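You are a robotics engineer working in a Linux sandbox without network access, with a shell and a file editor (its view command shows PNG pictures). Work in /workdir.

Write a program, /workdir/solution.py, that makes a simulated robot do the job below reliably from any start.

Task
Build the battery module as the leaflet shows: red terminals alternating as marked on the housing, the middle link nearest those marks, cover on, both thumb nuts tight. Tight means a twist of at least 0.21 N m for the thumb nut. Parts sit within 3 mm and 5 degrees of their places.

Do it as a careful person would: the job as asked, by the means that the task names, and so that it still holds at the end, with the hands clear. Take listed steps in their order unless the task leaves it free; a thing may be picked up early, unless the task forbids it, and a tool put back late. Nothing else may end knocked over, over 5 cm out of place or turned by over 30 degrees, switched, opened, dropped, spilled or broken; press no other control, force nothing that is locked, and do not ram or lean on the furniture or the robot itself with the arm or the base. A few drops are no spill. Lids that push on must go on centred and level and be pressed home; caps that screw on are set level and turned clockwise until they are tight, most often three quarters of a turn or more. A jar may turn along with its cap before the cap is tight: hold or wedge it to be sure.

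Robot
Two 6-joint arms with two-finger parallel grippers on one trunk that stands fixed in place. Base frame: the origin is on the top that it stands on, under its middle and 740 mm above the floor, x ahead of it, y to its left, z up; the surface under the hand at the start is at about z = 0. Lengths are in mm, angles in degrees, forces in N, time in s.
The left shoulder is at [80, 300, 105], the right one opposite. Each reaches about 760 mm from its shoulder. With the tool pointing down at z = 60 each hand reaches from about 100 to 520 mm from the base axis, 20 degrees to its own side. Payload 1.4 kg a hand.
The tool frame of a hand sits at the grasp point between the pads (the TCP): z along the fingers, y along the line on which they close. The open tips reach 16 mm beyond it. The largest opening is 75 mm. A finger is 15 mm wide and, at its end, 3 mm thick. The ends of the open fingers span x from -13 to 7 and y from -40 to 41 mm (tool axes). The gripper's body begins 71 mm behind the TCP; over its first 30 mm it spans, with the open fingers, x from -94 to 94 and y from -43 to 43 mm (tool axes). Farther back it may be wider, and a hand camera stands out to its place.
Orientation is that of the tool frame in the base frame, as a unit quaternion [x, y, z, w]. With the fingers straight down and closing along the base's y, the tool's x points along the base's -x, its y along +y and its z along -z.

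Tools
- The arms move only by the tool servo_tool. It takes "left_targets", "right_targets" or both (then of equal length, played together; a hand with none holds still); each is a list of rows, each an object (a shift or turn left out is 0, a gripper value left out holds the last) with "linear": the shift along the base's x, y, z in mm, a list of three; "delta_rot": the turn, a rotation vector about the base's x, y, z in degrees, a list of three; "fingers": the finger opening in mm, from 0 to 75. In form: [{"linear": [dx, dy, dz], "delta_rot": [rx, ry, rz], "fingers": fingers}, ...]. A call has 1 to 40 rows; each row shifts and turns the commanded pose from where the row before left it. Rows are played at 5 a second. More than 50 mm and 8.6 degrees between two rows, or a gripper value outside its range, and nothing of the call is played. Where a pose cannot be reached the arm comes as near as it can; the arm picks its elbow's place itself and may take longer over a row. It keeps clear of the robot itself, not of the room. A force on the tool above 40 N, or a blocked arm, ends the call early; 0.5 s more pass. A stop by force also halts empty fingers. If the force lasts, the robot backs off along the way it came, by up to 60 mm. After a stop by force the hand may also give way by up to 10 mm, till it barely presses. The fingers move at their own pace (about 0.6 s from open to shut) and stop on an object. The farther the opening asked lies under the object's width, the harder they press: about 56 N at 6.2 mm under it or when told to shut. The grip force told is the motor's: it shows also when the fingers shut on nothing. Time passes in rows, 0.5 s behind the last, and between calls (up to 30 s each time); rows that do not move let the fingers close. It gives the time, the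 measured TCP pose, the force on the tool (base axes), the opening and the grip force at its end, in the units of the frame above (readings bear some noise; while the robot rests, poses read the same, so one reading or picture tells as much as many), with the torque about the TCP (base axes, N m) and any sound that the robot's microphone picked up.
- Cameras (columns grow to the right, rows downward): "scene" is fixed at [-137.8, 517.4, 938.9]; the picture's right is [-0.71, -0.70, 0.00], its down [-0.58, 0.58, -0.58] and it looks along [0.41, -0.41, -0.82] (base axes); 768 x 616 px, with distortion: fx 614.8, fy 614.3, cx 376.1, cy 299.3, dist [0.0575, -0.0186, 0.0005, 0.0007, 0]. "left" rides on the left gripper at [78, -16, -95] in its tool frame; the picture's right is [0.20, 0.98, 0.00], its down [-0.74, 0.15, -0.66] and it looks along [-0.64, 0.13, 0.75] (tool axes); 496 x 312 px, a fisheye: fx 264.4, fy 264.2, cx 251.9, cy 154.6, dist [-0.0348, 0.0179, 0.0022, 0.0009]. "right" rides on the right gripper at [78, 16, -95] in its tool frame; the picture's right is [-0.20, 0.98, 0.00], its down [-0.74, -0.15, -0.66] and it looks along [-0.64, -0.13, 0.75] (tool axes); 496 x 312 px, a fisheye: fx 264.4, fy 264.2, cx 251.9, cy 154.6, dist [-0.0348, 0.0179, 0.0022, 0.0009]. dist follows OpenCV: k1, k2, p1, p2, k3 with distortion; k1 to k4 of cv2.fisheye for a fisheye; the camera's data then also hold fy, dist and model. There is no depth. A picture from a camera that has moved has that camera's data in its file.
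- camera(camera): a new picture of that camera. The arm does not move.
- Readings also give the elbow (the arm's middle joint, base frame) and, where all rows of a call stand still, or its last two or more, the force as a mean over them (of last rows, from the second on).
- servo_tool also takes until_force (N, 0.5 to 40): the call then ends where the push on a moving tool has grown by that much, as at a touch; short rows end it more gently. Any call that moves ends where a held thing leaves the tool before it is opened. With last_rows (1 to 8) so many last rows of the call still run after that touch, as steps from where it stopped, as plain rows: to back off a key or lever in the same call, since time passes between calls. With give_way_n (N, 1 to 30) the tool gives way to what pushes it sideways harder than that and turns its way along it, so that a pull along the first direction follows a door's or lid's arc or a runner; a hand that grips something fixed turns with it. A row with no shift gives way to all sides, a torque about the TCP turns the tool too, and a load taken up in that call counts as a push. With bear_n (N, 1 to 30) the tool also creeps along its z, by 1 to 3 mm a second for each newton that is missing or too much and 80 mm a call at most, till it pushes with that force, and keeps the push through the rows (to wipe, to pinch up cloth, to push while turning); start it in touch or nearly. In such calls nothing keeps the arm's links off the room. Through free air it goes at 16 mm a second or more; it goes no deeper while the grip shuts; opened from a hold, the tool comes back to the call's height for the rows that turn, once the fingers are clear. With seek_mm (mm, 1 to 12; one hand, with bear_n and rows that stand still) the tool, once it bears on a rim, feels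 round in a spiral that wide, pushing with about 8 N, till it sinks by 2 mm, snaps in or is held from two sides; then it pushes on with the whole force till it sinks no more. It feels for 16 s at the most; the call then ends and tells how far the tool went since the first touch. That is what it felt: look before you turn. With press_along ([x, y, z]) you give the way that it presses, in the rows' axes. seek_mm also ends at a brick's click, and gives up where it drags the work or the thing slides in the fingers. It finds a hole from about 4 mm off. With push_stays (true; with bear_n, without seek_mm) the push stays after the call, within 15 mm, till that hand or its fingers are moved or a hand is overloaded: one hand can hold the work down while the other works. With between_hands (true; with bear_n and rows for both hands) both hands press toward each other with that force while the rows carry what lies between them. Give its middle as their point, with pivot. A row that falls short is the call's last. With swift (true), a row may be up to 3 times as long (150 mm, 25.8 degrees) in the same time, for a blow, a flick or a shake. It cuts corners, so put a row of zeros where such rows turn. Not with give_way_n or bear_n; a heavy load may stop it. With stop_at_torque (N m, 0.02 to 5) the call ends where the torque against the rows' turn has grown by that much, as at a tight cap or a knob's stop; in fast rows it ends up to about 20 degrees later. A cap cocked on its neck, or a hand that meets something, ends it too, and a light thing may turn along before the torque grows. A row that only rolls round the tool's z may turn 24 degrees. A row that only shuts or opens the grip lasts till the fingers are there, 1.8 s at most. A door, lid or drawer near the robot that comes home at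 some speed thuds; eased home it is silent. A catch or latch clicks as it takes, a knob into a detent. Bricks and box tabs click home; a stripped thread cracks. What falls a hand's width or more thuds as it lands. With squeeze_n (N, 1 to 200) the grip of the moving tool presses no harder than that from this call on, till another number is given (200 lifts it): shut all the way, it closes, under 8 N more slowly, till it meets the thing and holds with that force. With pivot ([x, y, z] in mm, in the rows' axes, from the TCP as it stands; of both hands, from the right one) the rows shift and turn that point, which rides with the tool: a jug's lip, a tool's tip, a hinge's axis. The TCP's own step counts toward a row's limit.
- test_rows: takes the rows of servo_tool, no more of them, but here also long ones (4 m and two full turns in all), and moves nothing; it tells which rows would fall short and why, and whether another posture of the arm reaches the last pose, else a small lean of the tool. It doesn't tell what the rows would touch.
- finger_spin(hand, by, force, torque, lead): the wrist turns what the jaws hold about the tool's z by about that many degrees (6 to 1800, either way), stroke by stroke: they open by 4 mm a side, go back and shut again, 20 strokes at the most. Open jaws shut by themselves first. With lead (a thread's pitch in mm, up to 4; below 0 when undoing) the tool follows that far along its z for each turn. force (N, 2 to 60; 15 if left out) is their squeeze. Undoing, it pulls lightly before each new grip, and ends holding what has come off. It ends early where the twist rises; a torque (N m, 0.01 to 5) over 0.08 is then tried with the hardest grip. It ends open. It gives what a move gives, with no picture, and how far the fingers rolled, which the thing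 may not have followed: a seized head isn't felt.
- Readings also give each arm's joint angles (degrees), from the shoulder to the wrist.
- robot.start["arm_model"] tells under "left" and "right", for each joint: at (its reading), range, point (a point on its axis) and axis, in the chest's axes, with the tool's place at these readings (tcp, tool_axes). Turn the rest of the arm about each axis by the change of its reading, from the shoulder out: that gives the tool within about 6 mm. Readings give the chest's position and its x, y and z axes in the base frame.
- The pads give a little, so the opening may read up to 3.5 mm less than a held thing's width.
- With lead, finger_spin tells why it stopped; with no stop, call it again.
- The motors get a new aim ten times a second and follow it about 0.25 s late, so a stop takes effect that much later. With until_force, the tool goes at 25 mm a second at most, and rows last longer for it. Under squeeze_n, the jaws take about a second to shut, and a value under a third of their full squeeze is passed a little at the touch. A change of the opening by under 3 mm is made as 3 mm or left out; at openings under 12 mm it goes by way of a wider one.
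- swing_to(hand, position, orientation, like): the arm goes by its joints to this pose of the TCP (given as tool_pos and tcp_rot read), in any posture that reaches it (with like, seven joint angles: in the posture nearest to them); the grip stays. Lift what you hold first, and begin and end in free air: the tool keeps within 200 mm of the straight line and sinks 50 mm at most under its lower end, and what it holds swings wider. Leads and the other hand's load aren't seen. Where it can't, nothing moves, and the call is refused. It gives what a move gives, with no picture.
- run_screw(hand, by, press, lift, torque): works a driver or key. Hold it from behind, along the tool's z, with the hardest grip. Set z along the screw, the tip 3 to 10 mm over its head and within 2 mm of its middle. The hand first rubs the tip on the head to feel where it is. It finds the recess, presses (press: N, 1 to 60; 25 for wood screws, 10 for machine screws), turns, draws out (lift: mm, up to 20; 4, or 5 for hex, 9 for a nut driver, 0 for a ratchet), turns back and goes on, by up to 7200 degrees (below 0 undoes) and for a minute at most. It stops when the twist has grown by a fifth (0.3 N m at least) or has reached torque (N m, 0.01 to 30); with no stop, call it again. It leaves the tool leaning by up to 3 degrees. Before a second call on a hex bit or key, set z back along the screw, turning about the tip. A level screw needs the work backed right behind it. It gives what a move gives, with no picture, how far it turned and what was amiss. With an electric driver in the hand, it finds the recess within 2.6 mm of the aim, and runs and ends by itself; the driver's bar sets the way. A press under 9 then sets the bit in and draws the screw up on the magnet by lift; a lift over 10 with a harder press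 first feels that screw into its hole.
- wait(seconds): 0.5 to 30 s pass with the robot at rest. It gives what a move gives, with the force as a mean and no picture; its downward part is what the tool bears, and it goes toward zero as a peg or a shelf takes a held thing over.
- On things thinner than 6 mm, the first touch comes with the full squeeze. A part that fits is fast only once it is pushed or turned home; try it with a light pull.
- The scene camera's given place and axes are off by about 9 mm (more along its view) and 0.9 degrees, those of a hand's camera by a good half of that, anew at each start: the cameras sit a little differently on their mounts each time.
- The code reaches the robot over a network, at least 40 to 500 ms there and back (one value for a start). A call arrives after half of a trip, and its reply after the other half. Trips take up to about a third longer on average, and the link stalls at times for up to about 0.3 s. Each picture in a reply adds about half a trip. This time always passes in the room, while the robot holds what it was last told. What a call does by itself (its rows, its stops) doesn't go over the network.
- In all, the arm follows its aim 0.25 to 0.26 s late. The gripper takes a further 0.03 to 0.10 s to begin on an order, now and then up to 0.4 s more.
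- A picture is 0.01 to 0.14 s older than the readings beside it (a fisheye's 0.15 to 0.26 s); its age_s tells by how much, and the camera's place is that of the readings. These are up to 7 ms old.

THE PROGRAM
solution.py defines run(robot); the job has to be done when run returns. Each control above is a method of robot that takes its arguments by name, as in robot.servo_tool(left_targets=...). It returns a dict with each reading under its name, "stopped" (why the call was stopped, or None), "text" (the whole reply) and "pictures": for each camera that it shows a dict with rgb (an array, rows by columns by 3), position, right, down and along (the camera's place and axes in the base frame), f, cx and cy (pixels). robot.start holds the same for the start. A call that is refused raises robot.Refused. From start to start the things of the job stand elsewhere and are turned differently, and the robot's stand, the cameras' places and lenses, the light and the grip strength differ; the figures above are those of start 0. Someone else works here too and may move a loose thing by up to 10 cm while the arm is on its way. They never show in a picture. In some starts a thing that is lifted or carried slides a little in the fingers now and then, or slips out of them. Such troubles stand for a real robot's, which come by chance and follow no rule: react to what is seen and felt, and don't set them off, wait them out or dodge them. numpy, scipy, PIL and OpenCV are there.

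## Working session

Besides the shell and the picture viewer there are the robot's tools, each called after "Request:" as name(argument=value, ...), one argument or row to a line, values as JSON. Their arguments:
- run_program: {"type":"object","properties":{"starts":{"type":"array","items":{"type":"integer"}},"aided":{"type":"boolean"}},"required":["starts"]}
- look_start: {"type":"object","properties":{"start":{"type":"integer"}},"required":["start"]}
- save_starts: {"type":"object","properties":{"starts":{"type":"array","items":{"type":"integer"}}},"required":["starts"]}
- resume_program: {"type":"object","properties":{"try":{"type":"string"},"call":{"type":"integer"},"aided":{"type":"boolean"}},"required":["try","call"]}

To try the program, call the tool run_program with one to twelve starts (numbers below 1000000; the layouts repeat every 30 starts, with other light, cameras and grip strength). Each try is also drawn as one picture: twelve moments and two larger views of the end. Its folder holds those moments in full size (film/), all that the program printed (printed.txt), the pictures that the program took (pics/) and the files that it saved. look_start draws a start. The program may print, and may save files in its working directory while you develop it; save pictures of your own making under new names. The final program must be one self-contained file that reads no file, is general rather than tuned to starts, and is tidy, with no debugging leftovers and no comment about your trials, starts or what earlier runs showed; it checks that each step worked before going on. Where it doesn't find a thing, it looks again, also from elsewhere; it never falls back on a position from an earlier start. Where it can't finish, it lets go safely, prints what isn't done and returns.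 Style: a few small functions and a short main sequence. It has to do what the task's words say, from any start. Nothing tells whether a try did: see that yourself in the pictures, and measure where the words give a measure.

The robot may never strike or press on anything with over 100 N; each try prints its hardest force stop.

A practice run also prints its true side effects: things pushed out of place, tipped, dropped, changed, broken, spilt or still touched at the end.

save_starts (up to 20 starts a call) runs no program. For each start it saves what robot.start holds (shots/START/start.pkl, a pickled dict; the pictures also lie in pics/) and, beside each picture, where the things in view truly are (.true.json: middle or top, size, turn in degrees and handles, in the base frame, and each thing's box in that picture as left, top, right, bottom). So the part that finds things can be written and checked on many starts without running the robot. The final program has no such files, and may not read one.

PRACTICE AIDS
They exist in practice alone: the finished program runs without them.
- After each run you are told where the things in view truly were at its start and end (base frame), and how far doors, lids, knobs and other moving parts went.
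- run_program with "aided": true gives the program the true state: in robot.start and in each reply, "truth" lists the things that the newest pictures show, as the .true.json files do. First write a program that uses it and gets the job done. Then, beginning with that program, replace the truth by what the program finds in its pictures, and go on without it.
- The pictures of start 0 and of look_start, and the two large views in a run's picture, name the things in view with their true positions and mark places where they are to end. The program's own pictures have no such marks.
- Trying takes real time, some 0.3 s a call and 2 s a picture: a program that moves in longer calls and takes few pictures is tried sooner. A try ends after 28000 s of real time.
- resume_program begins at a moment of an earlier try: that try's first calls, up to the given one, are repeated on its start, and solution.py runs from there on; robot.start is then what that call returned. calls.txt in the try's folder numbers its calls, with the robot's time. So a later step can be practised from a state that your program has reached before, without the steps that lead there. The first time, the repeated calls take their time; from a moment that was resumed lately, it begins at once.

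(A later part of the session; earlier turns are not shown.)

```bash
cd /workdir; cat src/d_view.py src/e_arm.py
```

```text
# ---------------------------------------------------------------- pictures

# Middle and half width of the hue, then the ranges of saturation and of value.
COLOURS = {
    TABLE: (143, 35, .13, .5, .15, 2), STEEL: (0, 999, -1, .18, .25, 2), BLACK: (0, 999, -1, .5, -1, .32),
    AMBER: (37, 8, .6, 2, .3, 2), RED: (0, 11, .4, 2, .2, 2), BLUE: (214, 20, .45, 2, .1, 2),
    TAN: (42, 14, .2, .53, .12, 2), ORANGE: (18, 10, .45, 2, .16, 2), COPPER: (26, 18, .24, 2, .15, 2),
    BRASS: (60, 30, .35, .75, .1, 2), YELLOW: (49, 10, .46, 2, .35, 2), PAPER: (0, 999, -1, .22, .55, 9)}
TABLE_GREEN = np.array([.375, .49, .42])


def balance(rgb, gain):
    """The gain that gives the mat its true green, or the given gain if too little of the mat shows."""
    pixels = cv2.blur(rgb, (3, 3))[::4, ::4].reshape(-1, 3).astype(np.float32)
    red, green, blue = pixels.T
    mat = pixels[(green > 1.18 * red) & (green > 1.02 * blue) & (green > 30)]
    return TABLE_GREEN / np.median(mat, 0) if len(mat) > 400 else gain


def colour_maps(image):
    """For each colour, how well each pixel has it."""
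    def ramp(x):
        return np.clip(x + .5, 0, 1)

    hue, sat, val = cv2.split(cv2.cvtColor(cv2.GaussianBlur(image, (0, 0), .8), cv2.COLOR_RGB2HSV))
    maps = np.full((OTHER + 1,) + hue.shape, .5, np.float32)
    for colour, (middle, spread, sat_low, sat_high, val_low, val_high) in COLOURS.items():
        maps[colour] = (ramp((spread - abs((hue - middle + 180) % 360 - 180)) / 8)
                        * ramp((sat - sat_low) / .12) * ramp((sat_high - sat) / .12)
                        * ramp((val - val_low) / .1) * ramp((val_high - val) / .1))
    return maps


def sample(image, pixels):
    pixels = pixels.astype(np.float32)
    return cv2.remap(image, pixels[..., 0], pixels[..., 1], cv2.INTER_LINEAR, borderMode=cv2.BORDER_REPLICATE)


class View:
    """A picture with its lens, the camera's pose and what of the robot stood in front of it."""

    def __init__(self, picture, arm=None):
        self.arm, self.postures, self.blockers = arm, {}, []
        self.gain = balance(picture['rgb'], arm.lens.gain if arm else 1 / 255)
        self.image = (picture['rgb'] * self.gain).astype(np.float32)
        self.maps = colour_maps(self.image)
        self.size = np.array(self.image.shape[1::-1])
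        self.fisheye = picture['model'] == 'fisheye'
        self.dist = np.array(picture['dist'], float)
        self.focal = np.array([picture['f'], picture['fy']])
        self.centre = np.array([picture['cx'], picture['cy']])
        axes = np.column_stack([picture['right'], picture['down'], picture['along']])
        self.pose = frame(picture['position'], Rotation.from_matrix(axes).as_matrix())

    def project(self, points):
        """The pixels of points in the camera's frame."""
        x, y, z = np.moveaxis(points, -1, 0)
        k = self.dist
        if self.fisheye:
            radius = np.hypot(x, y) + 1e-9
            angle = np.arctan2(radius, z)
            scale = angle * np.polyval([*k[3::-1], 1], angle ** 2) / radius
            return np.stack([x * scale, y * scale], -1) * self.focal + self.centre
        x, y = x / np.maximum(z, 1e-3), y / np.maximum(z, 1e-3)
        square = np.minimum(x * x + y * y, 3)
        scale = np.polyval([k[4], k[1], k[0], 1], square) + 2 * k[2] * y + 2 * k[3] * x
        return np.stack([x * scale + k[3] * square, y * scale + k[2] * square], -1) * self.focal + self.centre

    def rays(self, pixels):
        """Unit rays through the pixels, in the camera's frame."""
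        flat = (np.reshape(pixels, (-1, 1, 2)) - self.centre) / self.focal
        undistort = cv2.fisheye.undistortPoints if self.fisheye else cv2.undistortPoints
        flat = undistort(flat, np.eye(3), self.dist)[:, 0]
        return unit(np.c_[flat, np.ones(len(flat))])

    def covers(self, points):
        pixels = self.project(points)
        return ((pixels > 3) & (pixels < self.size - 4)).all(-1) & (points[..., 2] > 15)

    def cast(self, rays, things):
        """Depth and colour of what the rays meet first among the things and the robot."""
        depths, colours = np.full(len(rays), np.inf), np.full(len(rays), TABLE)
        for model, pose in self.blockers + [(thing.model, inv(self.pose) @ thing.pose) for thing in things]:
            near = np.flatnonzero(norm(np.cross(rays, carry(pose, model.middle)), axis=1) < model.radius)
            if len(near):
                depth, colour = model.cast(pose, rays[near])
                colours[near] = np.where(depth < depths[near], colour, colours[near])
                depths[near] = np.minimum(depth, depths[near])
        return depths, colours

    def depths(self, things):
        """The depth of the nearest thing round every sixth pixel."""
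        grid = np.stack(np.meshgrid(*(np.arange(0, side + 6, 6.) for side in self.size)), -1)
        depths = self.cast(self.rays(grid), things)[0].reshape(grid.shape[:2])
        return cv2.erode(np.minimum(depths, 1e4).astype(np.float32), np.ones((3, 3)))

    def sees(self, points, things):
        """The pixels of points in the room, and whether the view of each is free."""
        points = carry(inv(self.pose), points)
        pixels = self.project(points)
        return pixels, self.covers(points) & (sample(self.depths(things), pixels / 6) > norm(points, axis=-1) - 10)


class Outline:
    """Points along the visible colour borders of a thing, with their pixels and outward normals."""

    def __init__(self, view, thing, scene, spacing=4):
        self.view, pose = view, inv(view.pose) @ thing.pose
        starts, ends, left, right = thing.model.edges.transpose(1, 0, 2)
        sight = starts - inv(pose)[:3, 3]
        rims = np.flatnonzero(((left * sight).sum(1) < 0) != ((right * sight).sum(1) < 0))
        lengths = norm(view.project(carry(pose, starts[rims])) - view.project(carry(pose, ends[rims])), axis=1)
        counts = np.clip(np.round(lengths / spacing), lengths > 1.2, 60).astype(int)
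        edge = np.repeat(rims, counts)
        share = np.concatenate([(np.arange(count) + .5) / count for count in counts] + [[]])
        local = starts[edge] + (ends - starts)[edge] * share[:, None]
        points, colours = carry(pose, local), thing.model.edge_colours[edge]
        along = unit((ends - starts)[edge]) @ pose[:3, :3].T
        outward = np.cross(points, along)
        outward = unit(outward * (outward * ((left + right)[edge] @ pose[:3, :3].T)).sum(1, keepdims=True))
        rays = unit(unit(points) + np.multiply.outer([0, 1.6, -1.6], outward) / view.focal[0])
        depths, met = (found.reshape(3, -1) for found in view.cast(rays.reshape(-1, 3), scene))
        depths = depths - norm(points, axis=1)
        keep = view.covers(points) & (depths[0] > -.7) & (depths[1] > -12) & (colours != BULK)
        keep &= (met[1] != colours) & (met[2] == colours) & ((met[1] != BULK) | (depths[1] > 20))
        self.edge, self.share = edge[keep], share[keep]
        self.worth = 1.5 / (1 + np.bincount(self.edge)[self.edge] / 4)
        self.local, self.points, self.colours = local[keep], points[keep], colours[keep]
        self.pixels = view.project(self.points)
        self.tangents = unit(view.project(self.points + .05 * along[keep]) - self.pixels)
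        normals = self.tangents[:, ::-1] * (-1, 1)
        away = view.project(self.points + .05 * outward[keep]) - self.pixels
        self.normals = normals * np.sign((normals * away).sum(1, keepdims=True))

    def gaps(self, reach):
        """How far outward the picture's edge lies from each point (pixels), and how sure that is."""
        steps = np.arange(-reach - 3, reach + 3.1, .5)
        lines = self.pixels[:, None] + steps[:, None] * self.normals[:, None]
        profile = sum(sample(self.view.image, lines + k * self.tangents[:, None]) for k in (-1, 0, 1)) / 3
        slope = norm(profile[:, 2:] - profile[:, :-2], axis=2)
        before, here, after = slope[:, 4:-6], slope[:, 5:-5], slope[:, 6:-4]
        own = np.zeros(lines.shape[:2])
        for colour in set(self.colours):
            own[self.colours == colour] = sample(self.view.maps[colour], lines[self.colours == colour])
        match, steps = own[:, 2:-10] * (1 - own[:, 10:-2]), steps[6:-6]
        score = ((here >= before) & (here >= after)) * np.minimum(here / .05, 1) ** 2 * here ** .5
        score *= (match + .03) * np.exp(-.5 * (steps / reach) ** 2)
        best = np.arange(len(score)), score.argmax(1)
        gaps = steps[best[1]] + .25 * (before - after)[best] / np.minimum((before + after - 2 * here)[best], -1e-6)
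        weights = np.minimum(here[best] / .06, 1) * np.minimum(2 * match[best] + .1, 1) * (score[best] > 0)
        return gaps * (weights > 0), weights

    def contrast(self, pose):
        """For an array of poses of the thing: how many points have its colour inside and not outside."""
        pixels, total = self.view.project(carry(inv(self.view.pose) @ pose, self.local)), np.zeros(len(pose))
        for colour, step in itertools.product(set(self.colours), (-3.5, -1.5, 1.5, 3.5)):
            spots = (pixels + step * self.normals)[:, self.colours == colour]
            total -= np.sign(step) * sample(self.view.maps[colour], spots).sum(1) * (.15 if colour == STEEL else .5)
        return total

    def slopes(self, thing):
        """How far the points move outward (pixels) for small steps of the camera and of the thing."""
        moved = self.view.project(self.points + .01 * np.eye(3)[:, None]) - self.pixels
        push = (moved * self.normals).sum(2).T / .01
        own = push @ (inv(self.view.pose) @ thing.pose)[:3, :3]
        return (-np.c_[push, np.radians(np.cross(self.points, push))],
                np.c_[own, np.radians(np.cross(self.local, own))])


def fit(views, things, scene, doubts, reaches=(8, 6, 4, 3, 2)):
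    """Moves cameras and things, as far as their doubts allow, till outlines and edges agree.

    Returns for each pair of view and thing how many outline points agree and how many there are.
    """
    items = list(views) + list(things)
    starts = [item.pose for item in items]
    stiffness = np.concatenate([np.maximum(doubts.get(item, np.zeros(6)), 1e-3) ** -2. for item in items])
    for reach in reaches:
        rows, spans = [np.zeros((0, 6 * len(items) + 3))], {}
        for view, thing in itertools.product(views, things):
            outline = Outline(view, thing, scene)
            first = sum(map(len, rows))
            spans[view, thing] = slice(first, first + len(outline.points))
            if len(outline.points):
                slopes = np.zeros((len(outline.points), len(items), 6))
                slopes[:, items.index(view)], slopes[:, items.index(thing)] = outline.slopes(thing)
                rows.append(np.column_stack([slopes.reshape(len(slopes), -1), *outline.gaps(reach), outline.worth]))
        rows = np.vstack(rows)
        slopes, (gaps, weights, worth) = rows[:, :-3], rows[:, -3:].T
        moved = np.concatenate([to_step(inv(start) @ item.pose) for start, item in zip(starts, items)])
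        misses = gaps
        for scale in reach / np.array([1, 1.5, 2, 2.5, 2.5]):
            pull = slopes.T * (2 * worth * weights / (1 + (misses / scale) ** 2) ** 2)
            steps = np.linalg.solve(pull @ slopes + np.diag(stiffness), pull @ gaps - stiffness * moved)
            misses = gaps - slopes @ steps
        for item, step in zip(items, steps.reshape(-1, 6)):
            item.pose = item.pose @ to_pose(step)
    good = weights * (abs(misses) < 1)
    return {pair: (good[span].sum(), len(good[span])) for pair, span in spans.items()}


def scan(views, thing, scene, reach, turns, count=13, plane=None):
    """Shifts and turns the thing, on the bench or in this frame's plane, to where its colours show best."""
    plane = shift(*thing.pose[:3, 3]) if plane is None else plane
    steps = np.linspace(-reach, reach, count)
    shifts = np.array([plane @ shift(x, y) @ inv(plane) for x in steps for y in steps])
    start, best = thing.pose, (-np.inf, None)
    for angle in turns:
        thing.pose = plane @ turn(2, angle) @ inv(plane) @ start
        poses = shifts @ thing.pose
        scores = sum(Outline(view, thing, scene + [thing], 5).contrast(poses) for view in views)
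        best = max(best, (scores.max(), poses[scores.argmax()]), key=lambda pair: pair[0])
    thing.pose = best[1]


def swivel(view, thing, scene, reach=6):
    """Turns a camera whose aim is only roughly known till the thing's colours show best."""
    steps = np.linspace(-reach, reach, 25)
    sight = unit((inv(view.pose) @ thing.pose)[:3, 3])
    across = unit(np.cross(sight, (0, 1, 0)))
    spins = np.array(list(itertools.product(steps, steps, steps[2::5]))) @ [across, np.cross(sight, across), sight]
    cameras = np.tile(view.pose, (len(spins), 1, 1))
    cameras[:, :3, :3] = view.pose[:3, :3] @ Rotation.from_rotvec(spins, degrees=True).as_matrix()
    scores = Outline(view, thing, scene, 7).contrast(view.pose @ inv(cameras) @ thing.pose)
    view.pose = cameras[scores.argmax()]


# ---------------------------------------------------------------- arms

JOINTS = [((0, 0, 0), 2), ((20, 0, 0), 1), ((0, 0, 264), 1), ((-60, 0, 245), 1), ((0, 0, 74), 0), ((0, 0, 0), 2)]
TOOL = shift(44, 0, 166.3)
LIMITS = np.array([[-140, -88, 16, -88, -88, -118], [140, 118, 175, 88, 88, 118]])
FRICTION = np.array([.42, .85, .9, .68, .6, .52])
# How far the base, the joints' zeros and the tool may be from where the readings have them.
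ARM_DOUBT = np.array([15, 15, 8, 1, 1.5, 2.5, 1, 2, 2, 3, 3, 3, 1.5, 1.5, 1.5, .5, .5, .5])


def chain(angles):
    """The frames of the six joints and of the tool, from the shoulder."""
    frames = [np.eye(4)]
    for (offset, axis), angle in zip(JOINTS, np.moveaxis(angles, -1, 0)):
        frames.append(frames[-1] @ shift(*offset) @ turn(axis, angle))
    return frames[1:] + [frames[-1] @ TOOL]


def unchain(pose):
    """The joint angles for tool poses seen from the shoulder; nan where they are too far."""
    x, y, z = np.moveaxis((pose @ inv(TOOL))[..., :3, 3], -1, 0)
    bearing = np.arctan2(y, x)
    axes = turn(2, -np.degrees(bearing)) @ pose
    pitch = np.arctan2(axes[..., 0, 2], axes[..., 2, 2]) % (2 * np.pi)
    out, up = np.hypot(x, y) - 20 - 74 * np.sin(pitch), z - 74 * np.cos(pitch)
    upper, fore = 264, np.hypot(60, 245)
    cosine = (out ** 2 + up ** 2 - upper ** 2 - fore ** 2) / (2 * upper * fore)
    bend = np.arccos(np.where(abs(cosine) < 1, cosine, np.nan))
    shoulder = np.arctan2(out, up) - np.arctan2(fore * np.sin(bend), upper + fore * cosine)
    elbow = bend + np.arctan2(60, 245)
    return np.degrees(np.stack([bearing, shoulder, elbow, pitch - shoulder - elbow, np.arcsin(-axes[..., 1, 2]),
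                                np.arctan2(axes[..., 1, 0], axes[..., 1, 1])], -1))


def slack(angles):
    """Degrees left to the nearest joint limit."""
    return np.nan_to_num(np.minimum(angles - LIMITS[0], LIMITS[1] - angles).min(-1), nan=-99)


def aim(heading, tilt):
    """The tool pointing down, then tilted so that the fingers lead toward the heading."""
    return turn(2, heading) @ turn(1, 180 - tilt)


def ease(count):
    """Shares of a way that start and end slowly."""
    return .5 - .5 * np.cos(np.linspace(0, np.pi, count + 1))


class Arm:
    """One arm: its calibration, its readings and moves that allow for its joints' friction."""

    def __init__(self, robot, side):
        self.robot, self.side, self.sign = robot, side, 1 if side == 'left' else -1
        self.base = shift(60, 300 * self.sign, 105)
        self.errors, self.sightings, self.places = np.zeros(18), [], []
        self.drift = np.eye(4)
        self.bias, self.load, self.grip, self.other = np.zeros(6), None, None, None
        self.read(robot.start)
        self.command = self.reading
        self.lens = View(robot.start['pictures'][side])
        self.mount = inv(self.reading) @ self.lens.pose

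    def read(self, reply):
        """Takes the joint readings, sharpened by the finer reading of the tool's place."""
        joints = np.delete(reply[self.side + '_joint angles'], 2) - np.array([0, 0, 0, 0, 90, 0])
        joints[[0, 4, 5]] *= -self.sign
        places = (self.base @ chain(joints + np.vstack([np.zeros(6), .1 * np.eye(6)]))[-1])[:, :3, 3]
        slopes, miss = (places[1:] - places[0]) / .1, reply[self.side + '_tool_pos'] - places[0]
        self.angles = joints + np.linalg.solve(slopes @ slopes.T + 10 * np.eye(6), slopes @ miss)
        self.reply, self.reading = reply, self.base @ chain(self.angles)[-1]
        self.twist = reply[self.side + '_moment'][2]
        self.opening, self.force = reply[self.side + '_grip_width'], np.array(reply[self.side + '_contact_force'])
        if self.load:
            self.load.pose = self.tool() @ self.grip

    def frames(self, angles, errors=None):
        """The true frames of the joints and the tool at these readings."""
        base, zeros, tool = (self.errors if errors is None else errors).reshape(3, 6)
        shoulder = self.drift @ self.base @ to_pose(base)
        frames = [shoulder @ pose for pose in chain(angles + zeros)]
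        return frames[:-1] + [frames[-1] @ to_pose(tool)]

    def tool(self, angles=None):
        return self.frames(self.angles if angles is None else angles)[-1]

    def solve(self, pose):
        base, zeros, tool = self.errors.reshape(3, 6)
        return unchain(inv(self.drift @ self.base @ to_pose(base)) @ pose @ inv(to_pose(tool))) - zeros

    def anchor(self, view=None):
        """Takes what a fitted view tells of the hand's true pose, for small moves; no view forgets it."""
        self.drift = view.pose @ inv(self.tool() @ self.mount) @ self.drift if view else np.eye(4)

    def pieces(self, angles, opening):
        """The arm's models with their poses: links from the base on, gripper, camera, fingers."""
        *joints, tool = self.frames(angles)
        return (list(zip(LINKS, joints)) + [(GRIPPER, tool), (CAMERA, tool @ self.mount)]
                + [(FINGERS[sign], tool @ shift(y=sign * opening / 2)) for sign in BOTH])

    def body(self, angles=None):
        pieces = self.pieces(self.angles if angles is None else angles, self.opening)
        return [Thing('arm', pose, model) for model, pose in pieces]

    def calibrate(self):
        """Fits the arm's errors to its sightings: joint readings, true camera pose and landmark."""
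        angles, seen, marks = (np.array(column) for column in zip(*self.sightings))

        def misses(errors):
            cameras = self.frames(angles, errors)[-1] @ self.mount
            return to_step(inv(marks) @ cameras @ inv(seen) @ marks) / (1, 1, 1, .3, .3, .3)

        for scale in (50, 10, 4, 2, 2, 2):
            now = misses(self.errors)
            slopes = np.array([(misses(self.errors + step / 100) - now).ravel() for step in np.diag(ARM_DOUBT)]) * 100
            pull = slopes / np.repeat(1 + (now ** 2).mean(1) / scale ** 2, 6)
            steps = np.linalg.solve(pull @ slopes.T + np.eye(len(pull)), pull @ now.ravel() + self.errors / ARM_DOUBT)
            self.errors = self.errors - steps * ARM_DOUBT

    def play(self, path, **options):
        """Commands these joint angles, one row each, or more where a row would be too long."""
        rows = []
        for goal in self.base @ chain(np.clip(path + self.bias, LIMITS[0] + .5, LIMITS[1] - .5))[-1]:
            step = np.r_[goal[:3, 3] - self.command[:3, 3], to_step(goal @ inv(self.command))[3:]]
            count = int(max(norm(step[:3]) / 48, norm(step[3:]) / 8.2)) + 1
            rows += [{'linear': list(step[:3] / count), 'delta_rot': list(step[3:] / count)}] * count
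            self.command = goal
        for first in range(0, len(rows), 40):
            self.send(rows[first:first + 40], **options)

    def send(self, rows, **options):
        reply = self.robot.servo_tool(**{self.side + '_targets': rows}, **options)
        self.read(reply)
        self.other.read(reply)
        if reply['stopped'] or any('out of reach' in name for name in reply):
            self.command = self.reading
            raise Trouble(reply['stopped'] or 'a move fell short')

    def follow(self, path, shake=0, touching=False, **options):
        """Moves along a path of joint angles, each joint led by its friction.

        A fading shake of that many rows at the end frees the joints, so that they rest where they
        are told. Unless the tool is touching something, what is then missing is learnt as sag.
        """
        path = np.array(path)
        if slack(path).min() < 0:
            raise Trouble('a move is out of reach')
        speeds = np.gradient(path, axis=0)
        speeds *= np.ptp(path, axis=0).max() / (abs(speeds).max(1, keepdims=True) + 1e-9)
        led = path + FRICTION * np.clip(speeds / .3, -1, 1)
        waves = np.linspace(2.1, .7, shake) * (-1) ** np.arange(shake)
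        rest = path[-1] + np.outer(np.r_[waves, 0], FRICTION * (1, 1, -1, 1, 1, 1)) if shake else led[-1]
        self.play(np.vstack([led, rest]), **options)
        if not touching and norm(self.force) < 9:
            self.bias += (.7 if shake else .5) * np.clip(path[-1] - self.angles, -3, 3)

    def sweep(self, *stops):
        """The path from here through these joint angles, at travelling speed."""
        corners = np.array([self.angles, *stops])
        moves = norm(np.diff(self.tool(corners)[:, :3, 3], axis=0), axis=1) / 42
        turns = abs(np.diff(corners, axis=0)).max(1) / 8
        times = np.r_[0, np.cumsum(np.maximum(moves, turns) + 1e-6)]
        moments = ease(int(times[-1] * 1.4) + 2) * times[-1]
        return np.column_stack([np.interp(moments, times, column) for column in corners.T])

    def line(self, goal, pace=10):
        """The path that takes the tool straight to the goal, by about that many mm a row."""
        start = self.tool()
        step = to_step(inv(start) @ goal)
        count = int(max(norm(step[:3]) / pace, norm(step[3:]) / 4)) + 1
        return self.solve(np.array([blend(start, goal, share) for share in ease(count)]))

    def settle(self, goal, within=1.2):
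        """Goes straight to the goal and corrects till the tool is there; its height matters less."""
        for _ in range(4):
            miss = (goal - self.tool())[:3, 3] * (1, 1, .5)
            if norm(miss) < within and apart(goal, self.tool())[1] < .3 + within / 2:
                break
            self.follow(self.line(goal), shake=12)

    def set_fingers(self, opening, squeeze=200):
        self.send([{'fingers': opening}, {}], squeeze_n=squeeze)
```

```bash
cd /workdir; cat src/f_plan.py src/g_find.py
```

```text
# ---------------------------------------------------------------- planning

RANDOM = np.random.default_rng(0)
PINCH, STANDOFF = shift(-3, 0, 7), 60
# Height of the pinch, headings, width, opening for the approach, and how far over its seat it is let go.
GRASPS = {
    'separator': [(72, (90, 270), 4, 24, 0)],
    'cell': [(89, (90, 270), 26, 48, 17), (89, (90, 270), 26, 48, 0), (85, (0, 180), 56, 75, 0)],
    'link': [(14, (0, 180), 17, 36, 0), (15, (90, 270), 17, 36, 0)],
    'cover': [(19, (0, 180), 12, 40, 0), (19, (90, 270), 60, 75, 0)],
    'nut': [(15, range(0, 360, 15), 27.5, 50, 0)]}
# The turn after which a part looks the same.
PERIOD = {'separator': 180, 'cell': 360, 'link': 180, 'cover': 180, 'nut': 15}
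# The heights over its seat at which a part is lined up, and the height below which it has entered.
STAGES = {'separator': [47], 'cell': [106, 47], 'link': [18], 'cover': [24], 'nut': [19]}
ENTERED = {'separator': 32, 'cell': 32, 'link': 5, 'cover': 9, 'nut': 9.3}
# A nut's turn per stroke, its pitch, and the torque in N m that it is given.
STROKE, THREAD, TIGHT = 100, 1, .35
Hold = namedtuple('Hold', 'key pose width opening drop cost')
Move = namedtuple('Move', 'score arm thing hold goal')


def gap(points, things, far=40):
    """The distance from each point to the nearest of the things, up to far."""
    gaps, low, high = np.full(len(points), float(far)), points.min(0), points.max(0)
    for thing in things:
        middle = carry(thing.pose, thing.model.middle)
        if norm(middle - np.clip(middle, low, high)) < thing.model.radius + far:
            local = carry(inv(thing.pose), points)
            x, y, z = (abs(local - thing.model.middle) < thing.model.high - thing.model.middle + far).T
            near = np.flatnonzero(x & y & z)
            if len(near):
                gaps[near] = np.minimum(gaps[near], thing.model.distance(local[near]))
    return gaps


def clearance(arm, path, things, opening, load=None):
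    """For each posture: the room left round the arm and its load, and the hand's height over the bench."""
    pieces = arm.pieces(path, opening) + ([(load.model, arm.tool(path) @ arm.grip)] if load else [])
    skins = [carry(pose, model.skin) for model, pose in pieces[1:]]
    points, hand = np.concatenate(skins, 1), np.concatenate(skins[4:], 1)
    margins = np.concatenate([np.full(len(model.skin), model.margin) for model, _ in pieces[1:]])
    gaps = np.minimum(gap(points.reshape(-1, 3), things).reshape(len(path), -1), points[..., 2] + 2)
    # The wrist must not pass over the shoulder, where the arm would have to flip.
    room = np.minimum((gaps - margins).min(1), (inv(pieces[0][1]) @ pieces[4][1])[:, 0, 3] - 40)
    for model, pose in pieces[:2]:
        local = carry(inv(pose), hand[:, ::3]).reshape(-1, 3)
        room = np.minimum(room, model.distance(local).reshape(len(path), -1).min(1) - model.margin)
    return room, hand[..., 2].min(1)


def route(arm, goal, things):
    """A path to these joint angles that stays high and clear of the things."""
    def judge(vias):
        path = arm.sweep(*vias, goal)
        fine = np.vstack([path, (path[1:] + path[:-1]) / 2])
        room, height = clearance(arm, fine, things, arm.opening, arm.load)
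        ways = np.minimum(*(abs(fine - end).max(1) for end in (arm.angles, goal)))
        least = min(room[0], room[len(path) - 1])
        shortfall = np.maximum(np.minimum(least + 1.5 * ways, 22) - room, 0)
        low = np.maximum(np.minimum(height[[0, len(path) - 1]].min() + 5 * ways, 130) - height, 0)
        return len(path) + (shortfall ** 2).sum() / 10 + low.sum() / 30, room.min() > min(least - 2, 8), path

    vias = np.linspace(arm.angles, goal, 5)[[1, 3]]
    cost, safe, path = judge(vias)
    for count in range(200):
        if safe and (cost < len(path) + 2 or count > 24):
            return path
        change = RANDOM.normal((0, -.5, -.3, 0, 0, 0), 1, (2, 6)) * (8, 12, 12, 8, 6, 10) * RANDOM.uniform(.3, 1.5)
        trial = np.clip(vias + change[RANDOM.integers(2, size=2)], LIMITS[0] + 4, LIMITS[1] - 4)
        result = judge(trial)
        if result[0] < cost:
            vias, (cost, safe, path) = trial, result
    raise Trouble(f'the {arm.side} arm finds no free way')


@functools.cache
def holds(kind):
    """All ways to pinch a part. Holds with the same key differ only by the part's symmetry."""
    return [Hold((height, heading % PERIOD[kind], tilt), shift(z=height) @ aim(heading, tilt) @ inv(PINCH),
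                 width, opening, drop, abs(tilt - 15) / 12 + drop / 14)
            for height, headings, width, opening, drop in GRASPS[kind]
            for heading in headings for tilt in range(-10, 80, 4)]


def stops(hold, pose, rise, turns=()):
    """The tool poses for taking or leaving a part: drawn back, nearly there, there, lifted and turned."""
    tool = shift(z=hold.drop) @ pose @ hold.pose
    turned = [shift(z=above) @ pose @ turn(2, angle) @ hold.pose for angle in turns for above in (0, rise)]
    return np.array([tool @ shift(z=-STANDOFF), tool @ shift(z=-20), tool, shift(z=rise) @ tool, *turned])


def options(arms, kind, pose, things, seated=False, keys=None):
    """For each arm and key, the best hold on a part at this pose, with its score."""
    found, rise = {}, STAGES[kind][0] if seated else min(STAGES[kind][0], 40)
    turns = (-STROKE / 2, -STROKE) if seated and kind == 'nut' else ()
    for arm in arms:
        wanted = [hold for hold in holds(kind) if (seated or not hold.drop) and (keys is None or (arm, hold.key) in keys)]
        paths = arm.solve(np.array([stops(hold, pose, rise, turns) for hold in wanted])) if wanted else []
        for hold, path in zip(wanted, paths):
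            free, best = slack(path).min(), found.get((arm, hold.key), (-np.inf,))[0]
            if free > 1.5 and -hold.cost - 12 / free > best:
                opening = hold.width + 6 if seated else hold.opening
                room = clearance(arm, path, things + arm.other.body()[:1], opening)[0].min()
                score = -hold.cost - 12 / free - 8 / (room + 1.5)
                if room > -1 and score > best:
                    found[arm, hold.key] = score, hold
    return found


def best_move(thing, takes, goal, leaves):
    """The best move of the thing to the goal, given the options at both ends, or None."""
    moves = []
    for arm, key in takes.keys() & leaves.keys():
        (first, take), (second, leave) = takes[arm, key], leaves[arm, key]
        moves.append(Move(first + second, arm, thing, take._replace(drop=leave.drop), goal @ leave.pose @ inv(take.pose)))
    return max(moves, key=lambda move: move.score, default=None)


def free_spots(bench, kind, things, count):
    """Random poses on the bench, well away from everything, where a part can be set down."""
    spots = []
    for _ in range(40 * count):
        pose = shift(*RANDOM.uniform((120, -520), (440, 520))) @ turn(2, RANDOM.uniform(0, 360))
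        points = carry(pose, MODELS[kind].skin)
        x, y, _ = carry(inv(bench.housing.pose), points).T
        bases = [arm.body()[0] for arm in bench.arms]
        if abs(x).max() < 550 and y.min() > -340 and gap(points, things, 60).min() > 45 and gap(points, bases, 120).min() > 100:
            spots.append(pose)
    return spots[:count]


def next_move(bench, kind, seats):
    """The best move of a loose part to a seat or, failing that, to a spot from which it can get there."""
    parts = bench.loose(kind)
    takes = [options(bench.arms, kind, part.pose, bench.besides(part)) for part in parts]
    leaves = [options(bench.arms, kind, seat, bench.things, seated=True) for seat in seats]
    moves = [best_move(part, take, seat, leave) for part, take in zip(parts, takes) for seat, leave in zip(seats, leaves)]
    moves = [move for move in moves if move]
    for part, take in zip(parts, takes):
        if kind == 'separator' or any(move.score > -14 for move in moves):
            break
        for spot in free_spots(bench, kind, bench.besides(part), 30):
            there = options(bench.arms, kind, spot, bench.besides(part), keys=set(take).union(*leaves))
            first = best_move(part, take, spot, there)
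            onward = [best_move(part, there, seat, leave) for seat, leave in zip(seats, leaves)]
            if first and any(onward):
                moves.append(first._replace(score=min(first.score, max(move.score for move in onward if move)) - 5))
                if moves[-1].score > -14:
                    break
    if not moves:
        raise Trouble(f'no {kind} can be brought to its place')
    return max(moves, key=lambda move: move.score)


# ---------------------------------------------------------------- finding things

GRID = np.stack(np.meshgrid(np.arange(-150, 850, 6.), np.arange(-800, 800, 6.)), -1)
# Doubts are standard deviations of a step in the thing's own frame.
STANDING = np.array([12, 12, 0, 0, 0, 12])
ROUGH_CAMERA = np.array([12, 12, 12, 3, 3, 3])
CAMERA_DOUBT = np.array([2, 2, 2, .4, .4, .4])
# The colour and height by which things are spotted, and the turns to try.
SIGNS = {'holder': (TAN, 70, range(0, 360, 10)), 'cell': (BLUE, 45, range(0, 360, 15)),
         'cover': (YELLOW, 5, range(0, 360, 5)), 'link': (ORANGE, 11, range(0, 180, 15)), 'nut': (BRASS, 12, [0])}
MARKS = {'housing': [(100 * i, 57 * j, 0) for i in BOTH for j in BOTH] + [(128 * i, 0, 0) for i in BOTH],
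         'cover': [(82 * i, 0, 0) for i in BOTH]}


def grid_at(height):
    return np.dstack([GRID, np.full(GRID.shape[:2], height)])


def vote(views, colour, height, scene):
    """For each spot of the grid: the share of views with that colour there, and how many see it."""
    total = count = 0
    for view in views:
        pixels, free = view.sees(grid_at(height), scene)
        total, count = total + free * sample(view.maps[colour], pixels), count + free
    return total / (count + .5), count


def peaks(votes, blur, marks):
    """The spots, best first, round which the blurred votes show these marks at some turn."""
    votes, match = np.log(cv2.GaussianBlur(votes, (0, 0), blur / 6) + .02), -np.inf
    for offsets in np.round(carry(turn(2, np.arange(0, 180, 4)), marks) / 6).astype(int):
        match = np.maximum(match, np.mean([np.roll(votes, -offset[:2], (1, 0)) for offset in offsets], axis=0))
    tops = (match == cv2.dilate(match, np.ones((7, 7)))) & (match > np.log(.045))
    return GRID[tops][np.argsort(-match[tops])]


def best_views(views, thing, scene, count=3):
    """The views that show most of the thing's outline."""
    sizes = [len(Outline(view, thing, scene + [thing]).points) for view in views]
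    return [views[k] for k in np.argsort(sizes)[::-1][:count] if sizes[k] > 8]


def agreement(results, item):
    """The share of outline points that agree, over the pairs of a fit with this view or thing."""
    good, count = np.sum([result for pair, result in results.items() if item in pair], axis=0)
    return good / (count + 8)


def refine(views, thing, scene, doubt=STANDING, reaches=(6, 4, 3, 2)):
    """Fits a thing to views that may each be a little off; returns its agreement."""
    views = [copy.copy(view) for view in views]
    doubts = {thing: doubt, **dict.fromkeys(views, CAMERA_DOUBT)}
    return agreement(fit(views, [thing], scene + [thing], doubts, reaches), thing)


def spot(kind, model, views, scene, count, area):
    """Up to that many new things of a kind that the views show within an area of the grid."""
    colour, height, turns = SIGNS[kind]
    votes, found = vote(views, colour, height, scene)[0] * area, []
    for place in peaks(votes, 16 if kind == 'holder' else 5, MARKS.get(kind, [(0, 0, 0)]))[:2 * count + 4]:
        thing, known = Thing(kind, shift(*place), model), scene + [other for _, other in found]
        chosen = best_views(views, thing, known)
        if chosen and gap(shift(*place, height)[None, :3, 3], known)[0] > 8:
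            scan(chosen, thing, known, 48 if kind == 'holder' else 18, turns, 17 if kind == 'holder' else 11)
            quality = refine(chosen, thing, known)
            note('spot', kind, thing.pose, quality, len(chosen))
            if quality > .37:
                found.append((quality, thing))
    return [thing for _, thing in sorted(found, key=lambda pair: -pair[0])[:count]]


def spot_housing(views):
    """The housing, known by its amber clamps, or None."""
    for place in peaks(vote(views, AMBER, 14, [])[0], 12, MARKS['housing'])[:3]:
        for view in map(copy.copy, best_views(views, Thing('housing', shift(*place) @ turn(2, -90)), [], 4)):
            housing = Thing('housing', shift(*place))
            scan([view], housing, [], 50, range(-180, 1, 10), 13)
            scan([view], housing, [], 12, range(-6, 7, 3), 7)
            results = fit([view], [housing], [housing], {view: ROUGH_CAMERA}, (12, 10, 8, 6, 4, 3, 2))
            note('housing', housing.pose, agreement(results, view))
            if agreement(results, view) > .5:
                return housing
    return None


def spot_wall(views, housing):
    """The wall behind the bench: it stands where the green mat ends."""
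    green, count = vote(views, TABLE, 0, [housing])
    behind = carry(inv(housing.pose), grid_at(0))[..., 1]
    mat = cv2.erode(((green > .5) & (count > 1)).astype(np.uint8), np.ones((3, 3))) > 0
    return Thing('wall', housing.pose @ shift(y=np.percentile(behind[mat], 99.8) + 6))


def spot_leaflet(views, housing):
    leaflet = Thing('leaflet', housing.pose @ shift(y=240))
    chosen = best_views(views, leaflet, [housing], 5)
    scan(chosen, leaflet, [housing], 130, range(-12, 13, 3), 33)
    quality = refine(chosen, leaflet, [housing])
    note('leaflet', leaflet.pose, quality)
    return leaflet if quality > .3 else None


def calibrate_mount(arm, views):
    """Finds where the camera sits on the hand from the outline of the fingers."""
    steps = []
    for view in map(copy.copy, views):
        fingers = [Thing('finger', shift(y=sign * view.postures[arm][1] / 2), FINGERS[sign]) for sign in BOTH]
        view.pose, view.blockers = arm.mount, []
        results = fit([view], fingers, fingers, {view: np.array([5, 5, 5, .4, .4, .4])}, (24, 24, 16, 12, 8, 6, 4, 3, 2))
        steps.append((agreement(results, view), to_step(inv(arm.mount) @ view.pose)))
    best = max(quality for quality, _ in steps)
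    if best < .5:
        raise Trouble(f'the {arm.side} camera does not show its fingers')
    arm.mount = arm.mount @ to_pose(np.median([step for quality, step in steps if quality > best - .1], axis=0))
```

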